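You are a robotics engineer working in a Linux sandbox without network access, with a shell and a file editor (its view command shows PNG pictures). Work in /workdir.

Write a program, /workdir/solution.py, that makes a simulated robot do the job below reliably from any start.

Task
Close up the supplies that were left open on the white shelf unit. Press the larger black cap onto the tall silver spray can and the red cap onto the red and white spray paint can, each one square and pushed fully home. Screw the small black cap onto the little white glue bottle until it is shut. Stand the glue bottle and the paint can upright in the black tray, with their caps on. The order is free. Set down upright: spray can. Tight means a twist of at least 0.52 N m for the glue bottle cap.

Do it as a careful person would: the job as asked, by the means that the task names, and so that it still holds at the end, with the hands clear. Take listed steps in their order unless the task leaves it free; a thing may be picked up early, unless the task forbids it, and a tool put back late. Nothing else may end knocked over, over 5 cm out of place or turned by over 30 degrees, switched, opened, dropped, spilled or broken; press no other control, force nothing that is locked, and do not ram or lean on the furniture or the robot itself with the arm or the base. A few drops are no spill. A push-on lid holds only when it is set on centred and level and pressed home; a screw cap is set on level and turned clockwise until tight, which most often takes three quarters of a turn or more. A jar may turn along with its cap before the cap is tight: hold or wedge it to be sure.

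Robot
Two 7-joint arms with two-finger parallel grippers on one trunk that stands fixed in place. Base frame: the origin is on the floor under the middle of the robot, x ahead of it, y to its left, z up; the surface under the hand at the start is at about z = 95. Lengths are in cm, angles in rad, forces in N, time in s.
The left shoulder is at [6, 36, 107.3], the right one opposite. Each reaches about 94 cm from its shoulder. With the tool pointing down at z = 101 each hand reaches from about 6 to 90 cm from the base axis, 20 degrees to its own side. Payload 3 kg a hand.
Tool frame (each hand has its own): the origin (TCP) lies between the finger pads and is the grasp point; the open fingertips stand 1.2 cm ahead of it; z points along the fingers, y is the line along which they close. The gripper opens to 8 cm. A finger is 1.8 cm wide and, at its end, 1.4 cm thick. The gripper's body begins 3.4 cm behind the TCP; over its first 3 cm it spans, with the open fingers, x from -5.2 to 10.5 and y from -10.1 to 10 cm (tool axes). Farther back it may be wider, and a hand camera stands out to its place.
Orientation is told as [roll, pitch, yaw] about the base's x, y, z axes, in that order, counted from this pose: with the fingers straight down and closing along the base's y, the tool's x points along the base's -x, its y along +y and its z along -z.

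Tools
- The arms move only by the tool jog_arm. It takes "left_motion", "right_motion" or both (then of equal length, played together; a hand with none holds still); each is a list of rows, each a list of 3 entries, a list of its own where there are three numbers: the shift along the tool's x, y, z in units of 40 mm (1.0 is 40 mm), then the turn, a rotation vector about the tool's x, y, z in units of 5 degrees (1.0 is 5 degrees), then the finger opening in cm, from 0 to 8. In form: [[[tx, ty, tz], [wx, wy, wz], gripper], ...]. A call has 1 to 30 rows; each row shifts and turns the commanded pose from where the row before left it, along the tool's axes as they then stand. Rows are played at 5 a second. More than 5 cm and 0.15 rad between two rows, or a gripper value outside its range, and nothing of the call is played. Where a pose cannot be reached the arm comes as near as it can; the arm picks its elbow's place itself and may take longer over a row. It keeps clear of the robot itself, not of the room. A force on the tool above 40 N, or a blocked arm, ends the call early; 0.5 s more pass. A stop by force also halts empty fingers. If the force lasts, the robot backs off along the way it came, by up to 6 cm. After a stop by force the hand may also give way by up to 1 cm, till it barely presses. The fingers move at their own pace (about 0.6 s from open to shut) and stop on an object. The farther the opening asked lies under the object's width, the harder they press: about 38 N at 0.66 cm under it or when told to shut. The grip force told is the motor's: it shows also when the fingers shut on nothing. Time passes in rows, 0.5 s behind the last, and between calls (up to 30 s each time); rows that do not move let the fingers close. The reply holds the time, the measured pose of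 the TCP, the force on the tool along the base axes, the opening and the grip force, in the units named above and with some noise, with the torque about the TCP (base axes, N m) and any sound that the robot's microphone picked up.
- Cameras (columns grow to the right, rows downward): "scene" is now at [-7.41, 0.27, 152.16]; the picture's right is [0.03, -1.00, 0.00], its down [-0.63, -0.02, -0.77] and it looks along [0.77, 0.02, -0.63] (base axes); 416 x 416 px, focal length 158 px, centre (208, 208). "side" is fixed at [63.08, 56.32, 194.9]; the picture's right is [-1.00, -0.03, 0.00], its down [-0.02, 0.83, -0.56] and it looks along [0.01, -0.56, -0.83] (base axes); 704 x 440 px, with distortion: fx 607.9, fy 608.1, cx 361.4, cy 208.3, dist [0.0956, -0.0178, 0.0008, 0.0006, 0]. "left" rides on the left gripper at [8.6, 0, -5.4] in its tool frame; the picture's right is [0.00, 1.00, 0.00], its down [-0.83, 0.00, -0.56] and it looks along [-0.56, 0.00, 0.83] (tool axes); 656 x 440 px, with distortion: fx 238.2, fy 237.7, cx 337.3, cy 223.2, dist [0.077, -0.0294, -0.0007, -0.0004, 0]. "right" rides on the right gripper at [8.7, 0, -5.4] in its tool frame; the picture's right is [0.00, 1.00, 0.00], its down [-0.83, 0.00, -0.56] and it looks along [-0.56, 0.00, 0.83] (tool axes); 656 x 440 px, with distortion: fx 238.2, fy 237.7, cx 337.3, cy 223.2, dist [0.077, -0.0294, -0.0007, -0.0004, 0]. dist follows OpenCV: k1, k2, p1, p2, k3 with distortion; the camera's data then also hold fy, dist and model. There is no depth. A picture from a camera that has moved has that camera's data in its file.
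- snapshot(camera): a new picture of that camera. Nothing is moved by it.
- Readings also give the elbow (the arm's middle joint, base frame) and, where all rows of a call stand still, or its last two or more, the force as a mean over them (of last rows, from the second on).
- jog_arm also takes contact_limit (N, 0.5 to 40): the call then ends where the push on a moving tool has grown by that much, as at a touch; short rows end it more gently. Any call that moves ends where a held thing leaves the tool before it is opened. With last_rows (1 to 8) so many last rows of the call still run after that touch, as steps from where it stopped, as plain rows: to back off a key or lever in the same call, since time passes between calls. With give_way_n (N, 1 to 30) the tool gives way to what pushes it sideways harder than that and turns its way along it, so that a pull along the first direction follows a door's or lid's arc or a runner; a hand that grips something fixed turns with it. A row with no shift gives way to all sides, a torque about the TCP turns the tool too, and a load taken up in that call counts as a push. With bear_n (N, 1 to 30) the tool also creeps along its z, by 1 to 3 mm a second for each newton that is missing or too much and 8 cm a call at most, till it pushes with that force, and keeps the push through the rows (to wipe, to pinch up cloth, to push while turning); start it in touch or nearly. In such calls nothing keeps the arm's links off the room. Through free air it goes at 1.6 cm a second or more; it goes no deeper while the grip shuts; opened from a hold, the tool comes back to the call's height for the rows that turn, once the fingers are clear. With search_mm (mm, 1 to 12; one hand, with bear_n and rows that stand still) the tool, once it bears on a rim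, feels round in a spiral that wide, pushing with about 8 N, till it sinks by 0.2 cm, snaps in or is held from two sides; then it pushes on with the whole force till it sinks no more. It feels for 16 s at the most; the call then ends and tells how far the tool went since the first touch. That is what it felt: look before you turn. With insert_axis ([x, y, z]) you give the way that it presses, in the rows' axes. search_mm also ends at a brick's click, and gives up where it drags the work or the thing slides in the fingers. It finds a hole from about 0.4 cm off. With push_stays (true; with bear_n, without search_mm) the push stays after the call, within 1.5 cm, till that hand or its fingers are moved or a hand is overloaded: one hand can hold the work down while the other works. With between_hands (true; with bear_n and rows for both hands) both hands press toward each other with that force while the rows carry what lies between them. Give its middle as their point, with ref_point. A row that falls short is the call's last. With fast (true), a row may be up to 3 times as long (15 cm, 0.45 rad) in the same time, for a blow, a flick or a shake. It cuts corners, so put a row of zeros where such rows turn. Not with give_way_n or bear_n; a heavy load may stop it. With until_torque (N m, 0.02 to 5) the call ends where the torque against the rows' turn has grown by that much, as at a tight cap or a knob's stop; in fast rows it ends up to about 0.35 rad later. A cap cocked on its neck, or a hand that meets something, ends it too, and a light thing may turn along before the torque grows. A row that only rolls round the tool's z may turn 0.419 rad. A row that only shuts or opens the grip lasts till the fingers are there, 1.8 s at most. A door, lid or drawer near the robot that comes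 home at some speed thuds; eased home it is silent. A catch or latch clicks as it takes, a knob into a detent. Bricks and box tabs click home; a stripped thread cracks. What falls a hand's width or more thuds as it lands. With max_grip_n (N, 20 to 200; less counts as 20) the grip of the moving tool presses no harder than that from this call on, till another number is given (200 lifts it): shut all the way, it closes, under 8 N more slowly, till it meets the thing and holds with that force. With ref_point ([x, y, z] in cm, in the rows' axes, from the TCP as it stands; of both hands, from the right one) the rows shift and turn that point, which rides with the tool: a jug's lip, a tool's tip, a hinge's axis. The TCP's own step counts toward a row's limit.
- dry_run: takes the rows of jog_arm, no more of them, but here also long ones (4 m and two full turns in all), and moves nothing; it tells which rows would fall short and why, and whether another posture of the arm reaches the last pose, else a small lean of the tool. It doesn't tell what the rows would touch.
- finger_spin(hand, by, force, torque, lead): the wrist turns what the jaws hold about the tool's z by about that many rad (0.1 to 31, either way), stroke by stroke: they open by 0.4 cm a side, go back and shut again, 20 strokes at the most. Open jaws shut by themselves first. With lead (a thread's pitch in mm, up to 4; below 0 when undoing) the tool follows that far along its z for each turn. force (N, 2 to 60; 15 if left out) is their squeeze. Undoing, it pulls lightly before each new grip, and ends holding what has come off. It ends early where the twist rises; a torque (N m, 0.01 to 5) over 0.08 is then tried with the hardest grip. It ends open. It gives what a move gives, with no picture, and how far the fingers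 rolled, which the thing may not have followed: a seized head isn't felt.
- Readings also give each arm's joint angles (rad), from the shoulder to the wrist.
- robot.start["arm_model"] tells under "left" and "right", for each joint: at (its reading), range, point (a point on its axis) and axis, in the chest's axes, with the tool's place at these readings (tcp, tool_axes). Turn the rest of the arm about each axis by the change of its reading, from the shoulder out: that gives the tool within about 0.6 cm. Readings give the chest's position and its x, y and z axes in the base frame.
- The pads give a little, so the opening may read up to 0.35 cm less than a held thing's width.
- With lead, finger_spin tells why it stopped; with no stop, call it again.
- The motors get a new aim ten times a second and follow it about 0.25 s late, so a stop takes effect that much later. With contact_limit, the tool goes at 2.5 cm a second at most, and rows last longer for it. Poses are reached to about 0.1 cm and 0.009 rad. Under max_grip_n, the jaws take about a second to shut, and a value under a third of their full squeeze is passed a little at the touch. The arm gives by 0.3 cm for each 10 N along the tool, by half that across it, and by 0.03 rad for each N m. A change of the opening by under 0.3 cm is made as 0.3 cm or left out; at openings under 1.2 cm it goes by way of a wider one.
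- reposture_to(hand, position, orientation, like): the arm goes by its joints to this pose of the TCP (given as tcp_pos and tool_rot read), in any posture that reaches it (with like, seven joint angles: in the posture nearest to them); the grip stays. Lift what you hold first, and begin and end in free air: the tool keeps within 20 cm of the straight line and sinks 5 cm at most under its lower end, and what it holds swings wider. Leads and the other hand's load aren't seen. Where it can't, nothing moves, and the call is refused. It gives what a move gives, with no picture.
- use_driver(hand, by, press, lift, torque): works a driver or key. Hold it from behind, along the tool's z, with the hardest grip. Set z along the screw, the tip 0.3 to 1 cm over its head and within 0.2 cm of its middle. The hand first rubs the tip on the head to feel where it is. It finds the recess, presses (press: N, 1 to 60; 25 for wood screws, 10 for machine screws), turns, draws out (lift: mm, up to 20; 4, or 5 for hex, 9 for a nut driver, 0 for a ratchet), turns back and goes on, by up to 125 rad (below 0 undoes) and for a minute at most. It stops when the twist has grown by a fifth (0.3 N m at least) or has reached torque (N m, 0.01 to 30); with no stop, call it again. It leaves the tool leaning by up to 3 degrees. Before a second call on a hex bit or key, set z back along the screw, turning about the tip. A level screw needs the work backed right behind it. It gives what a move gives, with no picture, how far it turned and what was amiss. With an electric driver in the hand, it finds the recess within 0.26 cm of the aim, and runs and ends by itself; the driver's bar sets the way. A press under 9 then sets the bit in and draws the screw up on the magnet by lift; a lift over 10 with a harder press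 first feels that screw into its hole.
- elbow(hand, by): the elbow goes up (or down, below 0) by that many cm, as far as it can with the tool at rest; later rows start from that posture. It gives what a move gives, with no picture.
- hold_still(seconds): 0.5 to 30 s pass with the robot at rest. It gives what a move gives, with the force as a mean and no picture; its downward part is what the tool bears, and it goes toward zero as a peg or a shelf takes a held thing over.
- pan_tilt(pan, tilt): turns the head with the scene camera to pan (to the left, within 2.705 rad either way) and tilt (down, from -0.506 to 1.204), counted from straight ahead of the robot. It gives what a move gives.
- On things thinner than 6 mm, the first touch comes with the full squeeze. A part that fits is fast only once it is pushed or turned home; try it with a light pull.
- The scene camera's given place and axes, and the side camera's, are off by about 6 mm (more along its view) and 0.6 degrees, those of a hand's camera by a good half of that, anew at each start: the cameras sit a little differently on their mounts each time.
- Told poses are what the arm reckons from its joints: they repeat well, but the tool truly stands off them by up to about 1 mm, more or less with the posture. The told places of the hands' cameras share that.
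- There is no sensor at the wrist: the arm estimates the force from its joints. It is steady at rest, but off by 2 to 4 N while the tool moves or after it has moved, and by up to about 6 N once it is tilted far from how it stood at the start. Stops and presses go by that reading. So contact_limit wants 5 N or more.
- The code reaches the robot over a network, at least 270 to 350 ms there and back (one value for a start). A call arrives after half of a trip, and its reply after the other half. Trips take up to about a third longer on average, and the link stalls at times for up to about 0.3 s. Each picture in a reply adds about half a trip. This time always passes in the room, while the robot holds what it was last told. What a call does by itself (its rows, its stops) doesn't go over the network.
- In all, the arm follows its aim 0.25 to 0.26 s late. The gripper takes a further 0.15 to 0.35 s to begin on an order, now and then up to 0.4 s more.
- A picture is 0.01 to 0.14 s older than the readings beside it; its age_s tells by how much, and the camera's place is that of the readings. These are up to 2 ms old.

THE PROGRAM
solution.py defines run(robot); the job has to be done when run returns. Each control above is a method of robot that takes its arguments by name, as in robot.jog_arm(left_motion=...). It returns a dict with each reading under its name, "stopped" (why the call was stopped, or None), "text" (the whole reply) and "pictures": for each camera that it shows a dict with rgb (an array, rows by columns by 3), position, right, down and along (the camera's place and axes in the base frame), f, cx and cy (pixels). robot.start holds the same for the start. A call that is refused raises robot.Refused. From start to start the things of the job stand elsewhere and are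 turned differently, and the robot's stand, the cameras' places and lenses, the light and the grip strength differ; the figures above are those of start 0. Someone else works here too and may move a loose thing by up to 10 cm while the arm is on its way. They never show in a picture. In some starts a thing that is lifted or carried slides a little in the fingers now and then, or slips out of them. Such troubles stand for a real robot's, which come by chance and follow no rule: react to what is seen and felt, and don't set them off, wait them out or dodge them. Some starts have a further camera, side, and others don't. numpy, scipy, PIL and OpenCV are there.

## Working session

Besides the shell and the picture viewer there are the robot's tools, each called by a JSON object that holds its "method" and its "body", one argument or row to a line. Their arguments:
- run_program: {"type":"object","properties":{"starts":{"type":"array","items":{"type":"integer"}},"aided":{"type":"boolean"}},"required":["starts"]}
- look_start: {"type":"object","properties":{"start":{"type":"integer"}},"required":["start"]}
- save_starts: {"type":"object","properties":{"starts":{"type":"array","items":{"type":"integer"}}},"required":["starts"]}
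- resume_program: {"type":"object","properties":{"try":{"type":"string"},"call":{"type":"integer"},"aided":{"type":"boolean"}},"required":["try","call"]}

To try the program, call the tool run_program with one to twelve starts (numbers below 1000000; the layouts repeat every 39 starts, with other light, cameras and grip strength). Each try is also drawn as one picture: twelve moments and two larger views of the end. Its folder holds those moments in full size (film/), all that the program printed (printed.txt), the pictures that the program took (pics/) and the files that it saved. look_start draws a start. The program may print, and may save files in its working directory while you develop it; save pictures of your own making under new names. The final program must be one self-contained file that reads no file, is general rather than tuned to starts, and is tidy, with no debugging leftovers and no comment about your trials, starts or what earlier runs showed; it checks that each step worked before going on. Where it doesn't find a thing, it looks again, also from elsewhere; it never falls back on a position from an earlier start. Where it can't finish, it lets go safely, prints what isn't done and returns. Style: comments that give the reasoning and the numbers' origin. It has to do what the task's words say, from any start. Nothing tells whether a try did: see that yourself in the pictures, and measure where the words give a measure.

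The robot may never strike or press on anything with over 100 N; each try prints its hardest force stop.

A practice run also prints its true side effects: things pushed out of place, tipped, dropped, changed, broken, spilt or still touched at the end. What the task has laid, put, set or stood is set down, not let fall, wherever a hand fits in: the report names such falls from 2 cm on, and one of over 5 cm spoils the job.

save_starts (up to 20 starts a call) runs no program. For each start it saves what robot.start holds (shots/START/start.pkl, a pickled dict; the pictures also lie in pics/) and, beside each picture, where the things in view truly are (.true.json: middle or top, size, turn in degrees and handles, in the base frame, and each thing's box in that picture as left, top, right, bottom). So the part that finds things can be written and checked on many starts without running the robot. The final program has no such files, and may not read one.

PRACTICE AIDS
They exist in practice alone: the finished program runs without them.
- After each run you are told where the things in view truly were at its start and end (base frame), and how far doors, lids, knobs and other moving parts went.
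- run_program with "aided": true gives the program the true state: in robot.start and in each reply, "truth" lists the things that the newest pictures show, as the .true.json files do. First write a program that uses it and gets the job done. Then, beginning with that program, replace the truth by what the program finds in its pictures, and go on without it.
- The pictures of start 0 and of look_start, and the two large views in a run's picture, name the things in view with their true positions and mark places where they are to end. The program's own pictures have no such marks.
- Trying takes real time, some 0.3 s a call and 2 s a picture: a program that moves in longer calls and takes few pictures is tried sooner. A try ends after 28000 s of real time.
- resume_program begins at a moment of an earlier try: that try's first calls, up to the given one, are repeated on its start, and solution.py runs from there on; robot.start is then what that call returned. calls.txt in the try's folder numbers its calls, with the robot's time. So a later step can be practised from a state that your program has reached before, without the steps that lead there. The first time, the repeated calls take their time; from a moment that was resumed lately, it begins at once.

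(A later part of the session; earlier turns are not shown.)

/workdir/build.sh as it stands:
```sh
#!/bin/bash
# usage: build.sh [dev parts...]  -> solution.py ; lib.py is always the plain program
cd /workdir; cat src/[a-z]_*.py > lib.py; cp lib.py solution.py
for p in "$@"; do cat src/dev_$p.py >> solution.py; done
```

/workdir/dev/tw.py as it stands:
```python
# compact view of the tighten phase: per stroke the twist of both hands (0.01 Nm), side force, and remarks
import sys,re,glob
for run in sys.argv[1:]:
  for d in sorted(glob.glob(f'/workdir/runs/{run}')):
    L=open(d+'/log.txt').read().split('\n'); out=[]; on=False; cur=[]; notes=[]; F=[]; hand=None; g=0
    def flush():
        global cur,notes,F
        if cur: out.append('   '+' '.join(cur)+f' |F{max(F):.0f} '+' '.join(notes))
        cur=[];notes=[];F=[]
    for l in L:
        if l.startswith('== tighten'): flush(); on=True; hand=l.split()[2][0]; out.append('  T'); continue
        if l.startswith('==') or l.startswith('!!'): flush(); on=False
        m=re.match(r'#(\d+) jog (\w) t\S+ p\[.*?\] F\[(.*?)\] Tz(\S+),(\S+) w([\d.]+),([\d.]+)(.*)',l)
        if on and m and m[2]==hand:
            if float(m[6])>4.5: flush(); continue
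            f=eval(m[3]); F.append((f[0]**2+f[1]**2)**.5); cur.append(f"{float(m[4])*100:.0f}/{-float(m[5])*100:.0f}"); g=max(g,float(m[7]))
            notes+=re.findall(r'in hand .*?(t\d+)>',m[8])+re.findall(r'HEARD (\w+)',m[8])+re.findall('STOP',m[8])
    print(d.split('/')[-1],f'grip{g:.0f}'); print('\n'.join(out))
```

{"method": "run_program", "body": {
  "starts": [25,26,35,29,34,20,3,5,7,9,10,12],
  "aided": true
}}

```text
start 25: the program ran to its end; ended at 511 s after 222 calls; force stops 0; side effects: none; picture: runs/025_start25/film.png
truly, at the start (base frame, cm): hair spray can middle [79.6, 30.2, 108.1], turned -45.0 degrees; spray can middle [55.9, 23.1, 103.9], turned -113.0 degrees; glue bottle middle [54.7, -19.0, 100.3], turned -60.0 degrees; black tray middle [87.3, -5.8, 98.5], turned 125.0 degrees; hair spray button middle [79.6, 30.2, 122.5], slid to -0.0 (shut 0.0, open 0.4)
truly, at the end (base frame, cm): hair spray can middle [79.6, 30.2, 108.1], turned -45.0 degrees; spray can middle [86.2, -4.0, 104.3], turned -144.0 degrees; glue bottle middle [83.0, -12.5, 100.7], turned -8.0 degrees; black tray middle [87.3, -5.8, 98.5], turned 125.0 degrees; hanging socket bar middle [52.7, 75.3, 124.5], turned -105.0 degrees; delta printer plug middle [49.9, 76.0, 115.9], turned -105.0 degrees
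truly, parts that move: hair spray button slides from 0 (shut) to 4 (open) mm: -0 at the start, -0 to -0 on the way, -0 at the end
Done.

start 26: the program ran to its end; ended at 566 s after 247 calls; force stops 0; side effects: none; picture: runs/025_start26/film.png
truly, at the start (base frame, cm): hair spray can middle [72.6, 2.8, 108.1], turned 43.0 degrees; spray can middle [50.1, -6.6, 103.9], turned -57.0 degrees; glue bottle middle [70.4, -25.0, 100.3], turned 2.0 degrees; black tray middle [97.7, -17.1, 98.5], turned 68.0 degrees; hair spray button middle [72.6, 2.8, 122.5], slid to -0.0 (shut 0.0, open 0.4); glue bottle cap middle [55.6, -30.1, 95.8], turned -45.0 degrees; lid middle [48.5, -17.4, 97.6], turned -45.0 degrees
truly, at the end (base frame, cm): hair spray can middle [72.6, 2.8, 108.1], turned 43.0 degrees; spray can middle [87.1, -17.4, 104.3], turned -40.0 degrees; glue bottle middle [91.2, -11.5, 100.7], turned -157.0 degrees; black tray middle [97.7, -17.1, 98.5], turned 68.0 degrees; hanging socket bar middle [59.8, 61.2, 124.5], turned -105.0 degrees; delta printer plug middle [57.0, 61.9, 115.9], turned -105.0 degrees
truly, parts that move: hair spray button slides from 0 (shut) to 4 (open) mm: -0 at the start, -0 to -0 on the way, -0 at the end
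Done.

start 35: the program ran to its end; ended at 638 s after 263 calls; force stops 0; side effects: none; picture: runs/025_start35/film.png
truly, at the start (base frame, cm): hair spray can middle [70.4, 16.2, 108.1], turned 171.0 degrees; spray can middle [53.2, 3.4, 103.9], turned 61.0 degrees; glue bottle middle [63.9, -27.8, 100.3], turned 96.0 degrees; black tray middle [90.9, -0.8, 98.5], turned -22.0 degrees; hair spray button middle [70.4, 16.2, 122.5], slid to -0.0 (shut 0.0, open 0.4)
truly, at the end (base frame, cm): hair spray can middle [70.4, 16.3, 108.1], turned 171.0 degrees; spray can middle [87.7, -2.4, 104.3], turned 120.0 degrees; glue bottle middle [90.3, -9.2, 100.7], turned -151.0 degrees; black tray middle [90.9, -0.8, 98.5], turned -23.0 degrees; hanging socket bar middle [52.7, 75.3, 124.5], turned -105.0 degrees
truly, parts that move: hair spray button slides from 0 (shut) to 4 (open) mm: -0 at the start, -0 to -0 on the way, -0 at the end; scrap crusher front roller turns from 0 (shut) to 360 (open) degrees: -0 at the start, -0 to -0 on the way, -0 at the end
Looking again: stopped in row 5 (right hand): the held thing left the tool; the commanded pose is now the measured one
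Looking again: the glue bottle has left the right hand
Done.

start 29: the program ran to its end; ended at 526 s after 235 calls; force stops 0; side effects: none; picture: runs/025_start29/film.png
truly, at the start (base frame, cm): hair spray can middle [62.0, -32.6, 108.1], turned -129.0 degrees; spray can middle [35.7, -28.9, 103.9], turned 163.0 degrees; glue bottle middle [36.5, -62.4, 100.3], turned -167.0 degrees; black tray middle [63.4, -60.3, 98.5], turned -72.0 degrees; hair spray button middle [62.0, -32.6, 122.5], slid to -0.0 (shut 0.0, open 0.4)
truly, at the end (base frame, cm): hair spray can middle [61.8, -32.6, 108.2], turned -128.0 degrees; spray can middle [56.2, -62.8, 104.3], turned 162.0 degrees; glue bottle middle [67.9, -56.0, 100.7], turned -30.0 degrees; black tray middle [63.4, -60.3, 98.5], turned -72.0 degrees; hair spray cap middle [61.8, -32.6, 123.0], turned -120.0 degrees; hair spray button middle [61.8, -32.6, 122.5], slid to -0.0 (shut 0.0, open 0.4); lid middle [56.2, -62.8, 112.7], turned -92.0 degrees
truly, parts that move: hair spray button slides from 0 (shut) to 4 (open) mm: -0 at the start, -0 to -0 on the way, -0 at the end
Done.

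start 34: the program ran to its end; ended at 833 s after 342 calls; force stops 0; side effects: none; picture: runs/025_start34/film.png
truly, at the start (base frame, cm): hair spray can middle [75.1, 7.5, 108.1], turned -161.0 degrees; spray can middle [39.9, 8.2, 103.9], turned -78.0 degrees; glue bottle middle [74.5, -33.6, 100.3], turned 43.0 degrees; black tray middle [91.6, -6.2, 98.5], turned -69.0 degrees; hair spray button middle [75.1, 7.5, 122.5], slid to -0.0 (shut 0.0, open 0.4); hair spray cap middle [57.1, 10.8, 97.2], turned -45.0 degrees; glue bottle cap middle [49.3, -16.8, 95.8], turned -45.0 degrees; lid middle [42.2, -4.0, 97.6], turned -45.0 degrees
truly, at the end (base frame, cm): hair spray can middle [75.1, 7.5, 108.1], turned -161.0 degrees; spray can middle [83.9, -6.7, 104.3], turned -108.0 degrees; glue bottle middle [90.1, -9.7, 100.7], turned 112.0 degrees; black tray middle [91.6, -6.2, 98.5], turned -69.0 degrees; hanging socket bar middle [52.7, 75.3, 124.5], turned -105.0 degrees; delta printer plug middle [49.9, 76.0, 115.9], turned -105.0 degrees
truly, parts that move: hair spray button slides from 0 (shut) to 4 (open) mm: -0 at the start, -0 to -0 on the way, -0 at the end; scrap crusher rear roller turns from 0 (shut) to 360 (open) degrees: -0 at the start, -0 to -0 on the way, -0 at the end
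Done.

start 20: the program ran to its end; ended at 889 s after 387 calls; force stops 0; side effects: none; picture: runs/025_start20/film.png
truly, at the start (base frame, cm): hair spray can middle [81.8, 13.7, 108.1], turned -13.0 degrees; spray can middle [74.2, 7.3, 103.9], turned -125.0 degrees; glue bottle middle [72.1, -5.9, 100.3], turned -127.0 degrees; black tray middle [87.3, -13.0, 98.5], turned -49.0 degrees; hair spray button middle [81.8, 13.7, 122.5], slid to -0.0 (shut 0.0, open 0.4); lid middle [43.9, -5.7, 97.6], turned -45.0 degrees
truly, at the end (base frame, cm): hair spray can middle [81.9, 13.7, 108.2], turned -12.0 degrees; spray can middle [86.0, -11.3, 104.3], turned -140.0 degrees; glue bottle middle [82.9, -20.7, 100.7], turned -105.0 degrees; black tray middle [87.3, -13.0, 98.5], turned -49.0 degrees; hanging socket bar middle [52.7, 75.3, 124.5], turned -105.0 degrees; delta printer plug middle [49.9, 76.0, 115.9], turned -105.0 degrees
truly, parts that move: hair spray button slides from 0 (shut) to 4 (open) mm: -0 at the start, -0 to -0 on the way, -0 at the end
Done.

start 3: the program ran to its end; ended at 844 s after 342 calls; force stops 0; side effects: none; picture: runs/025_start3/film.png
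truly, at the start (base frame, cm): hair spray can middle [52.0, 9.7, 108.1], turned 57.0 degrees; spray can middle [36.1, -3.5, 103.9], turned 117.0 degrees; glue bottle middle [69.6, -33.7, 100.3], turned -150.0 degrees; black tray middle [78.6, 2.6, 98.5], turned -32.0 degrees; hair spray button middle [52.0, 9.7, 122.5], slid to -0.0 (shut 0.0, open 0.4); glue bottle cap middle [51.1, -8.3, 95.8], turned -45.0 degrees; lid middle [44.1, 4.5, 97.6], turned -45.0 degrees
truly, at the end (base frame, cm): hair spray can middle [51.9, 9.8, 108.1], turned 57.0 degrees; spray can middle [76.7, 3.9, 104.3], turned 176.0 degrees; glue bottle middle [76.4, -5.7, 100.7], turned -169.0 degrees; black tray middle [78.6, 2.6, 98.5], turned -32.0 degrees
truly, parts that move: hair spray button slides from 0 (shut) to 4 (open) mm: -0 at the start, -0 to -0 on the way, -0 at the end; scrap crusher front roller turns from 0 (shut) to 360 (open) degrees: -0 at the start, -0 to -0 on the way, -0 at the end; scrap crusher rear roller turns from 0 (shut) to 360 (open) degrees: -0 at the start, -0 to -0 on the way, -0 at the end
Looking again: stopped in row 5 (right hand): the held thing left the tool; the commanded pose is now the measured one
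Looking again: the glue bottle has left the right hand
Done.

start 5: the program ran to its end; ended at 720 s after 303 calls; force stops 0; side effects: none; picture: runs/025_start5/film.png
truly, at the start (base frame, cm): hair spray can middle [66.8, 12.9, 108.1], turned 144.0 degrees; spray can middle [57.1, 1.2, 103.9], turned -49.0 degrees; glue bottle middle [68.3, -3.3, 100.3], turned -179.0 degrees; black tray middle [87.8, -5.8, 98.5], turned 128.0 degrees; hair spray button middle [66.8, 12.9, 122.5], slid to -0.0 (shut 0.0, open 0.4); lid middle [47.1, 7.5, 97.6], turned -45.0 degrees; hair spray cap middle [61.9, 22.3, 97.2], turned -45.0 degrees
truly, at the end (base frame, cm): hair spray can middle [66.8, 13.1, 108.1], turned 144.0 degrees; spray can middle [80.9, -8.7, 104.3], turned -64.0 degrees; glue bottle middle [82.6, -16.6, 100.7], turned 50.0 degrees; black tray middle [88.0, -5.9, 98.5], turned 128.0 degrees; hanging socket bar middle [52.7, 75.3, 124.5], turned -105.0 degrees; delta printer plug middle [49.9, 76.0, 115.9], turned -105.0 degrees
truly, parts that move: hair spray button slides from 0 (shut) to 4 (open) mm: -0 at the start, -0 to -0 on the way, -0 at the end
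Done.

start 7: the program ran to its end; ended at 1327 s after 507 calls; force stops 0; side effects: none; picture: runs/025_start7/film.png
truly, at the start (base frame, cm): hair spray can middle [62.4, 17.7, 108.1], turned -55.0 degrees; spray can middle [71.3, -23.6, 103.9], turned 28.0 degrees; glue bottle middle [59.7, -28.0, 100.3], turned 122.0 degrees; black tray middle [90.2, 0.2, 98.5], turned -74.0 degrees; hair spray button middle [62.4, 17.7, 122.5], slid to -0.0 (shut 0.0, open 0.4); lid middle [42.4, -4.2, 97.6], turned -45.0 degrees; hair spray cap middle [57.2, 10.7, 97.2], turned -45.0 degrees
truly, at the end (base frame, cm): hair spray can middle [62.5, 17.7, 108.1], turned -56.0 degrees; spray can middle [87.1, 1.5, 104.3], turned 120.0 degrees; glue bottle middle [83.3, -4.7, 100.7], turned -62.0 degrees; black tray middle [90.2, 0.2, 98.5], turned -73.0 degrees; hanging socket bar middle [52.7, 75.3, 124.5], turned -105.0 degrees; delta printer plug middle [49.9, 76.0, 115.9], turned -105.0 degrees
truly, parts that move: hair spray button slides from 0 (shut) to 4 (open) mm: -0 at the start, -0 to -0 on the way, -0 at the end; scrap crusher front roller turns from 0 (shut) to 360 (open) degrees: -0 at the start, -0 to -0 on the way, -0 at the end; scrap crusher rear roller turns from 0 (shut) to 360 (open) degrees: -0 at the start, -0 to -0 on the way, -0 at the end
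Looking again: stopped (right hand): the held thing left the tool; the commanded pose is now the measured one
Looking again: the red cap has left the right hand
Looking again: stopped (left hand): the held thing left the tool; the commanded pose is now the measured one
Looking again: the black cap has left the left hand
Looking again: stopped in row 5 (right hand): the held thing left the tool; the commanded pose is now the measured one
Looking again: the paint can has left the right hand
Done.

start 9: the program ran to its end; ended at 351 s after 118 calls; force stops 0; side effects: spray paint/cap on the floor; picture: runs/025_start9/film.png
truly, at the start (base frame, cm): hair spray can middle [71.0, 30.3, 108.1], turned 32.0 degrees; spray can middle [67.8, 19.0, 103.9], turned 148.0 degrees; glue bottle middle [71.8, -13.2, 100.3], turned -40.0 degrees; black tray middle [88.2, 2.3, 98.5], turned -144.0 degrees; hair spray button middle [71.0, 30.3, 122.5], slid to -0.0 (shut 0.0, open 0.4); lid middle [43.3, 2.0, 97.6], turned -45.0 degrees; glue bottle cap middle [50.3, -10.7, 95.8], turned -45.0 degrees; hair spray cap middle [58.1, 16.8, 97.2], turned -45.0 degrees
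truly, at the end (base frame, cm): hair spray can middle [71.0, 30.3, 108.1], turned 32.0 degrees; spray can middle [67.8, 19.0, 103.9], turned 148.0 degrees; glue bottle middle [71.8, -13.2, 100.3], turned -40.0 degrees; black tray middle [88.2, 2.3, 98.5], turned -144.0 degrees; hanging socket bar middle [59.8, 75.3, 124.5], turned -105.0 degrees; delta printer plug middle [57.0, 76.0, 115.9], turned -105.0 degrees
truly, parts that move: hair spray button slides from 0 (shut) to 4 (open) mm: -0 at the start, -0 to -0 on the way, -0 at the end
Not done: the red cap was not found; the black cap is not on; the red cap is not on; the glue cap is not on; the glue cap is not tight; the glue bottle does not stand in the tray; the paint can does not stand in the tray

start 10: the program ran to its end; ended at 675 s after 277 calls; force stops 0; side effects: none; picture: runs/025_start10/film.png
truly, at the start (base frame, cm): hair spray can middle [59.3, 21.8, 108.1], turned 135.0 degrees; spray can middle [58.0, -9.8, 103.9], turned 152.0 degrees; glue bottle middle [59.9, -28.9, 100.3], turned 131.0 degrees; black tray middle [79.6, 5.8, 98.5], turned 126.0 degrees; hair spray button middle [59.3, 21.9, 122.5], slid to -0.0 (shut 0.0, open 0.4); hair spray cap middle [50.7, 17.2, 97.2], turned -45.0 degrees; lid middle [35.9, 2.3, 97.6], turned -45.0 degrees
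truly, at the end (base frame, cm): hair spray can middle [59.3, 21.8, 108.1], turned 135.0 degrees; spray can middle [76.3, 6.3, 104.3], turned -163.0 degrees; glue bottle middle [74.0, -2.3, 100.7], turned 153.0 degrees; black tray middle [81.3, 7.2, 98.5], turned 129.0 degrees; hanging socket bar middle [52.7, 75.3, 124.5], turned -105.0 degrees; hair spray cap middle [59.3, 21.8, 123.0], turned -45.0 degrees; hair spray button middle [59.3, 21.8, 122.5], slid to -0.0 (shut 0.0, open 0.4)
truly, parts that move: hair spray button slides from 0 (shut) to 4 (open) mm: -0 at the start, -0 to -0 on the way, -0 at the end; scrap crusher front roller turns from 0 (shut) to 360 (open) degrees: -0 at the start, -0 to -0 on the way, -0 at the end
Done.

start 12: the program ran to its end; ended at 748 s after 307 calls; force stops 0; side effects: none; picture: runs/025_start12/film.png
truly, at the start (base frame, cm): hair spray can middle [66.0, 29.8, 108.1], turned 44.0 degrees; spray can middle [66.4, 11.5, 103.9], turned 72.0 degrees; glue bottle middle [75.9, -25.9, 100.3], turned -154.0 degrees; black tray middle [90.7, -4.0, 98.5], turned 151.0 degrees; hair spray button middle [66.0, 29.8, 122.5], slid to -0.0 (shut 0.0, open 0.4); glue bottle cap middle [51.9, -7.5, 95.8], turned -45.0 degrees; lid middle [44.8, 5.2, 97.6], turned -45.0 degrees; hair spray cap middle [59.7, 20.1, 97.2], turned -45.0 degrees
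truly, at the end (base frame, cm): hair spray can middle [66.1, 29.8, 108.1], turned 44.0 degrees; spray can middle [87.6, -5.0, 104.3], turned 56.0 degrees; glue bottle middle [89.1, -12.4, 100.7], turned -26.0 degrees; black tray middle [90.7, -4.0, 98.5], turned 151.0 degrees; hanging socket bar middle [52.7, 75.3, 124.5], turned -105.0 degrees; delta printer plug middle [49.9, 76.0, 115.9], turned -105.0 degrees; hair spray cap middle [66.1, 29.8, 123.0], turned 1.0 degrees; hair spray button middle [66.1, 29.8, 122.5], slid to -0.0 (shut 0.0, open 0.4)
truly, parts that move: hair spray button slides from 0 (shut) to 4 (open) mm: -0 at the start, -0 to -0 on the way, -0 at the end
Done.
```

```bash
cd /workdir; cp -r src src_ctx6b_backup; python3 dev/tw.py '025_*' | awk '/^02/{if(n)print n,k,last; n=$1" "$2; k=0; last=""} /\|F/{k++; split($0,a,"|"); m=split(a[1],b," "); s=""; for(i=(m>6?m-5:1);i<=m;i++) s=s" "b[i]; last="n"m":"s" |"a[2]} END{print n,k,last}' | sed 's/_start/_/' | cut -c1-100; grep -n "<tray\|FAULT" runs/025_start10/log.txt | sed -E 's/ p\[.*\] Tz\S+//' | cut -c1-200 | head -5; grep -h "FAULT? " runs/025_*/log.txt | sort | uniq -c; grep -h "SURPRISE" runs/025_*/log.txt | cut -c1-60 | sort | uniq -c; grep -h "^real" runs/025_*/log.txt | tr '\n' ' '
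```

```text
025_10 grip43 2 n11: 15/-18 31/6 46/24 63/43 77/60 95/66 |F3 
025_12 grip39 2 n10: 1/-16 16/9 43/28 45/27 62/47 79/58 |F4 
025_20 grip36 2 n11: 37/20 31/12 59/45 59/65 83/73 86/69 |F3 
025_25 grip42 2 n15: 2/42 53/88 49/94 48/71 56/76 70/93 |F5 t0
025_26 grip40 2 n10: 54/17 55/27 66/43 56/36 87/62 99/88 |F5 
025_29 grip34 2 n9: 4/22 28/46 43/67 55/73 68/75 46/65 |F2 
025_3 grip36 2 n11: 57/-0 49/6 41/14 40/27 79/30 67/37 |F4 
025_34 grip39 2 n13: 37/-10 58/15 29/10 24/8 69/29 66/31 |F4 
025_35 grip32 2 n19: 52/82 47/51 58/41 37/39 73/66 90/94 |F3 t1
025_5 grip34 2 n12: 35/54 44/46 54/50 44/35 88/73 77/73 |F5 t2
025_7 grip40 2 n14: 51/50 58/69 41/44 33/47 72/90 82/88 |F5 
025_9 grip0 0 
236:FAULT topple:paint can
238:#198 jog l t465.5 w7.98,0.1 <paint can in hand [-0.42, 2.29, 17.89]t90> <glue bottle [72.6, -3.0, 100.7]->[73.7, -2.7, 100.9]t5> <tray [79.6, 5.8, 98.5]->[81.3, 7.2, 98.5]t0>
      7 FAULT? inverted False 0
      3 FAULT? inverted True 180
      9 !! SURPRISE false set_down
      1 !! SURPRISE stopped (left hand): the held thing left the too
      1 !! SURPRISE stopped (right hand): the held thing left the to
      3 !! SURPRISE stopped in row 5 (right hand): the held thing le
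real 2306s cpu 219s real 2559s cpu 252s real 2867s cpu 262s real 1899s cpu 143s real 2288s cpu 204s real 1811s cpu 151s real 2944s cpu 268s real 2710s cpu 255s real 2466s cpu 267s real 2734s cpu 219s real 3631s cpu 382s real 1006s cpu 162s 
```

```bash
cd /workdir && wc -l src/*.py && cat build.sh && cat src/a_head.py src/b_arm.py
```

```text
    49 src/a_head.py
   122 src/b_arm.py
   215 src/c_shapes.py
   346 src/d_vision.py
    40 src/dev_fault.py
    78 src/dev_log.py
    17 src/dev_x1.py
     8 src/dev_x2.py
    18 src/dev_x3.py
   224 src/e_plan.py
   285 src/f_world.py
   113 src/g_body.py
   533 src/h_job.py
  2048 total
#!/bin/bash
# usage: build.sh [dev parts...]  -> solution.py ; lib.py is always the plain program
cd /workdir; cat src/[a-z]_*.py > lib.py; cp lib.py solution.py
for p in "$@"; do cat src/dev_$p.py >> solution.py; done
"""Cap two spray cans and a glue bottle, then stand the bottle and the paint can in the tray.

The program has four layers: a model of the arms, vision that fits known shapes to the
pictures, a planner that keeps the arms clear of what was seen, and the job itself.
Lengths are in cm, forces in N and angles in rad unless a name or comment says degrees.
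"""
import contextlib
import functools
import heapq
import itertools
import warnings
from collections import namedtuple

import cv2
import numpy as np
from scipy.ndimage import maximum_filter
from scipy.spatial.distance import cdist
from scipy.spatial.transform import Rotation

UP = np.array([0.0, 0.0, 1.0])
TOP = 95.0                  # height of the shelf unit's top, from the task
TOP_SIZE = (127, 64)        # its length and depth, measured in the pictures
HANDS = ("left", "right")


def unit(v):
    return v / (np.linalg.norm(v, axis=-1, keepdims=True) + 1e-9)


def about_z(angle):
    c, s = np.cos(angle), np.sin(angle)
    o = 0 * c
    return np.stack([c, -s, o, s, c, o, o, o, o + 1], -1).reshape(np.shape(c) + (3, 3))


def about_y(angle):
    c, s = np.cos(angle), np.sin(angle)
    o = 0 * c
    return np.stack([c, o, s, o, o + 1, o, -s, o, c], -1).reshape(np.shape(c) + (3, 3))


def turned(rotation_vector):
    return Rotation.from_rotvec(rotation_vector).as_matrix()


def turn_of(matrix):
    return Rotation.from_matrix(matrix).as_rotvec()


# ---------------------------------------------------------------------------------------------
# The arms
# ---------------------------------------------------------------------------------------------

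# Link lengths, as robot.start["arm_model"] gives them: shoulder to elbow, elbow to wrist and
# wrist to TCP, each in its own link's axes. The left arm's joints 1, 3, 5 and 7 count backwards.
UPPER_ARM = np.array([8.25, 0.0, 31.6])
FOREARM = np.array([-8.25, 0.0, 38.4])
WRIST = np.array([-8.8, 0.0, 20.7])
ARM_LENGTH = np.linalg.norm(UPPER_ARM) + np.linalg.norm(FOREARM)
SHOULDER = {"left": np.array([6.0, 36.0, 107.3]), "right": np.array([6.0, -36.0, 107.3])}
JOINT_SIGN = {"left": np.array([-1.0, 1, -1, 1, -1, 1, -1]), "right": np.ones(7)}
JOINT_LOW = np.array([-2.862, -1.728, -2.862, 0.105, -2.862, -0.576, -3.648])
JOINT_HIGH = np.array([2.862, 1.728, 2.862, 3.037, 2.862, 3.124, 2.077])
FINGERS_DOWN = np.diag([-1.0, 1.0, -1.0])     # the tool's axes at roll = pitch = yaw = 0

# The gripper as balls (x, y, z, radius) in the tool's axes, after the sizes in the task.
GRIPPER_BALLS = np.array(
    [(x, y, -4.5, 1.15) for x in (-1.0, 1.0) for y in np.linspace(-9.2, 9.2, 9)]      # palm
    + [(0.0, y, -8.4, 2.6) for y in np.linspace(-7.9, 7.9, 5)]                        # body
    + [(-3.5, 0.0, -6.4, 2.4)]                                                        # its box
    + [(0.0, 0.0, z, 4.8) for z in (-14.0, -18.0, -22.0)]                             # flange
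    + [(0.0, y, -13.0, 2.8) for y in (-7.0, 7.0)]                                     # plug
    + [(4.4, 0.0, -8.8, 1.3), (6.6, 0.0, -7.7, 1.3), (9.2, 0.0, -6.4, 2.2)])          # camera
# One finger; y counts from the face of its pad.
FINGER_BALLS = np.array([(0.0, 0.7, 0.3, 1.15), (0.0, 1.3, -1.2, 1.3), (0.0, 1.5, -2.6, 1.4)])
# The forearm in the axes of its last link; it bulges to one side, taken here as both.
FOREARM_BALLS = np.array(
    [(0.0, 0.0, 0.0, 6.2), (0.0, 0.0, -22.0, 6.3), (0.0, 0.0, -30.0, 6.3)]
    + [(0.0, s * y, z, r) for s in (-1, 1) for y, z, r in ((7.0, 0.0, 6.0), (7.5, -8.5, 4.5), (5.5, -16.0, 5.0))])


def tool_axes(heading, lean):
    """Axes of a tool whose jaws close level. Its camera lies behind it along `heading`;
    a positive lean tips the fingers ahead, a negative one back, under the camera."""
    return about_z(heading) @ about_y(-np.asarray(lean, float)) @ FINGERS_DOWN


def links(hand, q):
    """Place and axes of the TCP, and the inner points of the arm, for any array of postures."""
    q = np.asarray(q) * JOINT_SIGN[hand]
    r1 = about_z(q[..., 0])
    r3 = r1 @ about_y(q[..., 1]) @ about_z(q[..., 2])
    r4 = r3 @ about_y(q[..., 3])
    r5 = r4 @ about_z(q[..., 4])
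    r6 = r5 @ about_y(q[..., 5])
    elbow = SHOULDER[hand] + r3 @ UPPER_ARM
    wrist = elbow + r4 @ FOREARM
    joint_axes = [r1[..., 2], r1[..., 1], r3[..., 2], r3[..., 1], r5[..., 2], r5[..., 1], r6[..., 2]]
    return dict(tcp=wrist + r6 @ WRIST, axes=r6 @ about_z(q[..., 6]), elbow=elbow, wrist=wrist,
                forearm=r5, joint_axes=np.stack(joint_axes, -2))


def slack(q):
    """How far the joint nearest to one of its stops is from it."""
    return np.minimum(q - JOINT_LOW, JOINT_HIGH - q).min(-1)


def postures(hand, tcp, axes, step=0.06):
    """All postures that put the tool there, in closed form for each angle of the last joint."""
    q7 = np.arange(JOINT_LOW[6], JOINT_HIGH[6], step) * JOINT_SIGN[hand][6]
    r6 = axes @ about_z(-q7)
    span = tcp - r6 @ WRIST - SHOULDER[hand]
    a, b = np.linalg.norm(UPPER_ARM), np.linalg.norm(FOREARM)
    straight = np.arccos(UPPER_ARM @ FOREARM / (a * b))
    with np.errstate(invalid="ignore"):
        q4 = straight + np.arccos(((span * span).sum(1) - a * a - b * b) / (2 * a * b))
        span4 = about_y(-q4) @ UPPER_ARM + FOREARM
        span6 = np.einsum("nji,nj->ni", r6, span)
        spread = np.arccos(span4[:, 2] / np.hypot(span6[:, 0], span6[:, 2]))
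    found = []
    for side in (1, -1):
        q6 = (np.arctan2(-span6[:, 0], span6[:, 2]) + side * spread + 1.5) % (2 * np.pi) - 1.5
        span5 = np.einsum("nij,nj->ni", about_y(q6), span6)
        q5 = np.arctan2(span5[:, 1], -span5[:, 0])
        r3 = r6 @ about_y(-q6) @ about_z(-q5) @ about_y(-q4)
        for s in (1, -1):
            found.append(np.stack([np.arctan2(s * r3[:, 1, 2], s * r3[:, 0, 2]),
                                   s * np.arccos(np.clip(r3[:, 2, 2], -1, 1)),
                                   np.arctan2(s * r3[:, 2, 1], -s * r3[:, 2, 0]), q4, q5, q6, q7], 1))
    q = np.concatenate(found) * JOINT_SIGN[hand]
    return q[slack(q) > 0.05]


def follow(hand, q, tcp, axes, steps=4):
    """Move postures toward tool poses by the least joint motion, as jog_arm does.
    Returns the postures and whether each one got there."""
    q = np.array(q, float)
    for _ in range(steps + 1):
        arm = links(hand, q)
        pivots = np.stack([arm["elbow"] * 0 + SHOULDER[hand]] * 3 + [arm["elbow"]] + [arm["wrist"]] * 2
                          + [arm["tcp"]], -2)
        spin = arm["joint_axes"] * JOINT_SIGN[hand][:, None]
        # 30 cm of shift weigh as much as 1 rad of turn.
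        jacobian = np.concatenate([np.cross(spin, arm["tcp"][..., None, :] - pivots) / 30, spin], -1)
        twist = 0.5 * np.cross(arm["axes"], axes, axis=-2).sum(-1)
        miss = np.concatenate([(tcp - arm["tcp"]) / 30, twist], -1)
        normal = jacobian.swapaxes(-1, -2) @ jacobian + 1e-4 * np.eye(6)
        change = (jacobian @ np.linalg.solve(normal, miss[..., None]))[..., 0]
        q += change / np.maximum(1, abs(change).max(-1, keepdims=True) / 0.4)
    return q, np.linalg.norm(miss, axis=-1) < 0.004


def gripper_balls(opening):
    fingers = [(FINGER_BALLS + [0, opening / 2, 0, 0]) * [1, side, 1, 1] for side in (1, -1)]
    return np.concatenate(fingers + [GRIPPER_BALLS])


def placed(balls, origin, axes):
    """Balls given in a frame, for any array of such frames, in base axes."""
    centres = balls[:, :3] @ axes.swapaxes(-1, -2) + origin[..., None, :]
    return np.concatenate([centres, np.broadcast_to(balls[:, 3:], centres.shape[:-1] + (1,))], -1)


def arm_balls(hand, arm):
    """Balls that cover the arm from the shoulder to the wrist."""
    share = np.array([0.0, 0.35, 0.7, 1.0])[:, None]
    upper = SHOULDER[hand] + share * (arm["elbow"] - SHOULDER[hand])[..., None, :]
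    upper = np.concatenate([upper, np.full(upper.shape[:-1] + (1,), 9.0)], -1)
    return np.concatenate([placed(FOREARM_BALLS, arm["wrist"], arm["forearm"]), upper], -2)
```

```bash
cd /workdir && cat src/c_shapes.py
```

```text
# ---------------------------------------------------------------------------------------------
# The things
# ---------------------------------------------------------------------------------------------

def corner(a, b):
    """Distance from a right-angled corner, given the distances from its two faces."""
    return np.where((a > 0) & (b > 0), np.sqrt(a * a + b * b), np.maximum(a, b))


class Turned:
    """A round shape. Each row of its profile, from the foot up, gives a radius, a height, whether
    that ring shows as a line, and the colour of the surface from there to the next row.
    `skirt` is by how much the foot looks longer when the shape does not stand on it."""

    def __init__(self, *profile, skirt=0.0):
        self.profile, self.skirt = profile, skirt
        self.r, self.h = np.array([row[:2] for row in profile], float).T
        self.radius, self.height = self.r.max(), self.h.max()
        # Outward normal (radial, axial) of the foot and of each band of the surface.
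        self.normals = np.r_[[[0.0, -1.0]], unit(np.stack([np.diff(self.h), -np.diff(self.r)], 1))]

    def topped(self, cap, seat):
        """This shape with `cap` on it, the cap's rim at the height `seat`."""
        below = [row for row in self.profile if row[1] < seat - 0.05]
        neck = (np.interp(seat, self.h, self.r), seat, False, None)
        return Turned(*below, neck, *[(r, h + seat, line, colour) for r, h, line, colour in cap.profile if r or h])

    def narrowed(self, share):
        return Turned(*[(r * share, *rest) for r, *rest in self.profile], skirt=self.skirt)

    def frame(self, foot, axes, eye):
        """For each foot: axes toward the eye, across and up the shape, and the eye's place in them."""
        to_eye = eye - foot
        up = np.broadcast_to(axes[..., 2], to_eye.shape)
        height = (to_eye * up).sum(-1, keepdims=True)
        level = to_eye - height * up + 1e-4 * axes[..., 0]
        toward = unit(level)
        frame = np.stack([toward, np.cross(up, toward), up], -2).astype(np.float32)
        return frame, np.linalg.norm(level, axis=-1, keepdims=True), height

    def outline(self, foot, axes, eye, pitch):
        """Points about `pitch` apart on the lines that the eye sees of the shape standing at each
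        foot: its rings and its flanks. Gives the points, their tangents and which of them count."""
        frame, away, above = self.frame(foot, axes, eye)
        points, tangents, shown = [], [], []
        for k, (r, h, line, _) in enumerate(self.profile[:-1]):
            h -= self.skirt * (h == 0 and foot[..., 2].min() > TOP + 1)
            count = 4 * int(np.ceil(np.pi * max(r, 1.5) / pitch / 2))
            angle = (np.arange(count) + 0.5) * 2 * np.pi / count
            c, s = np.cos(angle), np.sin(angle)
            lower, upper = (nr * (away * c - r) + nh * (above - h) > 0 for nr, nh in self.normals[k:k + 2])
            points.append(np.stack([r * c, r * s, h + 0 * c], -1))
            tangents.append(np.stack([-s, c, 0 * c], -1))
            # A ring without a line of its own shows only where the surface turns away from the eye.
            shown.append((lower | upper) if line else (lower ^ upper))
            nr, nh = self.normals[k + 1]
            dr, dh = self.r[k + 1] - r, self.h[k + 1] - h
            if nr > 0.2 and dh > 0.4 * pitch:
                c = (r * nr - (above - h) * nh) / (away * nr)
                count = int(np.ceil(min(dh / pitch, 25)))
                share = np.tile((np.arange(count) + 0.5) / count, 2)
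                s = np.sqrt(np.maximum(1 - c * c, 0)) * np.repeat([1, -1], count)
                radius, o = r + share * dr, 0 * s
                points.append(np.stack([radius * c, radius * s, h + share * dh + o], -1))
                tangents.append(unit(np.stack([dr * c + o, dr * s, dh + o], -1)))
                shown.append(s != 0)
        points, tangents = (np.concatenate([np.broadcast_to(a, m.shape + (3,)) for a, m in zip(parts, shown)],
                                           -2, dtype=np.float32) @ frame for parts in (points, tangents))
        return points + foot[..., None, :].astype(np.float32), tangents, np.concatenate(shown, -1)

    def patches(self, foot, axes, eye):
        """Points on the coloured surfaces, their colours, and how large each patch looks."""
        frame, away, above = self.frame(foot, axes, eye)
        rows = [(k, share, angle) for k, row in enumerate(self.profile[:-1]) if row[3]
                for share in (0.3, 0.7) for angle in (-2.2, -0.7, 0.0, 0.7, 2.2)]
        k, share, angle = (np.array(column) for column in zip(*rows))
        dr, dh = np.diff(self.r)[k], np.diff(self.h)[k]
        r, h = self.r[k] + share * dr, self.h[k] + share * dh
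        facing = dh * (away * np.cos(angle) - r) - dr * (above - h)
        points = np.stack([r * np.cos(angle), r * np.sin(angle), h], -1).astype(np.float32) @ frame
        return points + foot[..., None, :], [self.profile[i][3] for i in k], np.maximum(facing, 0) * r

    def distance(self, local):
        """From points in the shape's own axes to the cylinder that just holds it."""
        x, y, z = np.moveaxis(local, -1, 0)
        return corner(np.sqrt(x * x + y * y) - self.radius, abs(z - self.height / 2) - self.height / 2)

    def hides(self, foot, axes, points, eye):
        """Which of the points lie behind the shape, as seen from the eye."""
        start, way = (points - foot) @ axes, (eye - points) @ axes
        a = (way[:, :2] ** 2).sum(1) + 1e-6
        middle = -(start[:, :2] * way[:, :2]).sum(1) / a
        half = np.sqrt(np.maximum(middle ** 2 + (self.radius ** 2 - (start[:, :2] ** 2).sum(1)) / a, 0))
        ends = np.sort((np.array([0, self.height]) - start[:, 2:]) / (way[:, 2:] + 1e-6), 1)
        first = np.maximum(np.maximum(middle - half, ends[:, 0]), 0)
        last = np.minimum(np.minimum(middle + half, ends[:, 1]), 1)
        t = first[:, None] + (last - first)[:, None] * np.linspace(0.04, 0.96, 12)
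        inside = start[:, None] + t[..., None] * way[:, None]
        depth = np.interp(inside[..., 2], self.h, self.r) - np.hypot(inside[..., 0], inside[..., 1])
        return (last - first > 0.003) & (depth.max(1) > 0.04)


class Tub:
    """The tray: an open box with a lip and rounded corners, its long side along its own y."""
    half = np.array([10.05, 15.55])     # to the outside of the lip
    inner = np.array([8.5, 14.0])     # to the inside of the walls, at the floor
    height, floor, radius = 7.0, 0.4, 18.0

    def outline(self, foot, axes, eye, pitch):
        points, tangents = [], []
        for k in (0, 1):
            along = np.arange(2.0 - self.half[k], self.half[k] - 1.9, 2 * pitch)    # short of the corners
            for side in (1, -1):
                points.append(np.outer(along, np.eye(3)[k]) + side * self.half[1 - k] * np.eye(3)[1 - k])
                tangents.append(np.tile(np.eye(3)[k], (len(along), 1)))
        points, tangents = np.concatenate(points) + (self.height - 0.2) * UP, np.concatenate(tangents)
        points = points @ axes.swapaxes(-1, -2) + foot[..., None, :]
        tangents = np.broadcast_to(tangents @ axes.swapaxes(-1, -2), points.shape)
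        return points, tangents, np.ones(points.shape[:-1], bool)

    def patches(self, foot, axes, eye):
        grid = np.array([(x, y, self.height) for x in np.linspace(-8, 8, 4) for y in np.linspace(-13.5, 13.5, 5)])
        points = grid @ axes.swapaxes(-1, -2) + foot[..., None, :]
        return points, ["black"] * len(grid), np.ones(points.shape[:-1])

    def distance(self, local):
        """From points in the tray's own axes to its walls or its floor."""
        x, y, z = abs(local[..., 0]), abs(local[..., 1]), local[..., 2]
        outside = corner(x - self.half[0], y - self.half[1])
        wall = np.maximum(outside, np.minimum(self.inner[0] - x, self.inner[1] - y))
        return np.minimum(corner(wall, z - self.height), corner(outside, z - self.floor))

    def hides(self, foot, axes, points, eye):
        """A point under the lip is hidden if the line of sight passes through a wall."""
        start, way = (points - foot) @ axes, (eye - points) @ axes
        reach = np.clip((self.height - 0.3 - start[:, 2]) / np.maximum(way[:, 2], 1e-6), 0, 1)
        path = start[:, None] + (reach[:, None] * np.linspace(0, 1, 10))[..., None] * way[:, None]
        within = (abs(path[..., :2]) < self.half - 0.6).all(-1)
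        return within.any(1) & ~within.all(1)


# Profiles measured in close pictures from the hand cameras, to about 0.5 mm.
HAIR_CAN = Turned((2.8, 0, True, "silver"), (2.8, 23.95, True, "silver"), (1.95, 25.95, True, None),
                  (0.6, 26.3, False, None), (0.88, 26.8, True, "white"), (0.88, 28.1, False, "white"),
                  (0, 28.15, False, None))
HAIR_CAP = Turned((0, 0, False, "black"), (2.82, 0, True, "black"), (2.82, 3.95, False, None),
                  (2.55, 4.38, True, "black"), (0, 4.4, False, None), skirt=1.25)
PAINT_CAN = Turned((3.3, 0, False, None), (3.3, 0.35, True, "red"), (3.3, 2.0, False, "white"),
                   (3.28, 14.45, True, "silver"), (2.65, 15.65, False, None), (1.9, 16.25, False, None),
                   (1.4, 16.5, False, None), (0.8, 16.52, False, None), (0.8, 17.8, False, "white"),
                   (0, 17.9, False, None))
PAINT_CAP = Turned((3.2, 0, True, "red"), (3.2, 4.7, False, None), (2.9, 5.12, False, "red"),
                   (0, 5.15, False, None))
BOTTLE = Turned((2.1, 0, True, "white"), (2.1, 7.0, False, "white"), (1.87, 8.85, True, "black"),
                (1.62, 9.2, True, "white"), (1.57, 10.68, False, None), (1.45, 10.7, True, None),
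                (0, 10.71, False, None))
BOTTLE_CAP = Turned((1.88, 0, True, "black"), (1.88, 1.6, True, "black"), (0, 1.62, False, None))
TRAY = Tub()


def standoff(shape, axes):
    """From the point that a resting shape has under its middle to its foot."""
    axis = axes[:, 2]
    return (shape.radius * np.hypot(*axis[:2]) + shape.height / 2 * abs(axis[2])) * UP - shape.height / 2 * axis


class Thing:
    """A shape with the place of its foot's middle and its axes. A fit gives it `edges`, the share of
    its outline that was confirmed, `match`, the same for outline and colour together, and `shown`,
    in how many whole views' worth it was seen."""

    def __init__(self, name, shape, foot=(0, 0, 0), axes=np.eye(3)):
        self.name, self.shape, self.foot, self.axes = name, shape, np.array(foot, float), axes
        self.edges = self.match = self.shown = 0.0

    def at(self, foot, axes=None):
        return Thing(self.name, self.shape, foot, self.axes if axes is None else axes)

    def on(self, spot, axes):
        """A copy that rests on that spot."""
        return self.at(spot + standoff(self.shape, axes), axes)

    @property
    def spot(self):
        return self.foot - standoff(self.shape, self.axes)

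    @property
    def middle(self):
        return self.foot + self.axes[:, 2] * self.shape.height / 2

    @property
    def lies(self):
        return abs(self.axes[2, 2]) < 0.5

    @property
    def merit(self):
        return self.match * self.shown / (self.shown + 1)


def within(thing, tray):
    return (abs((thing.spot - tray.foot) @ tray.axes)[:2] < TRAY.inner).all()


def overlap(first, second):
    """Whether two resting things would have to be in each other. A black cap counts as that all
    over the black tray, whose floor would pass for it."""
    if first.shape is TRAY:
        first, second = second, first
    local = (first.spot + 1.5 * UP - second.foot) @ second.axes
    if second.shape is TRAY:
        black = first.shape in (HAIR_CAP, BOTTLE_CAP)
        return (abs(local[:2]) < TRAY.half - 1).all() and (black or second.shape.distance(local + 2 * UP) < 1)
    return second.shape.distance(local) < first.shape.radius - 1
```

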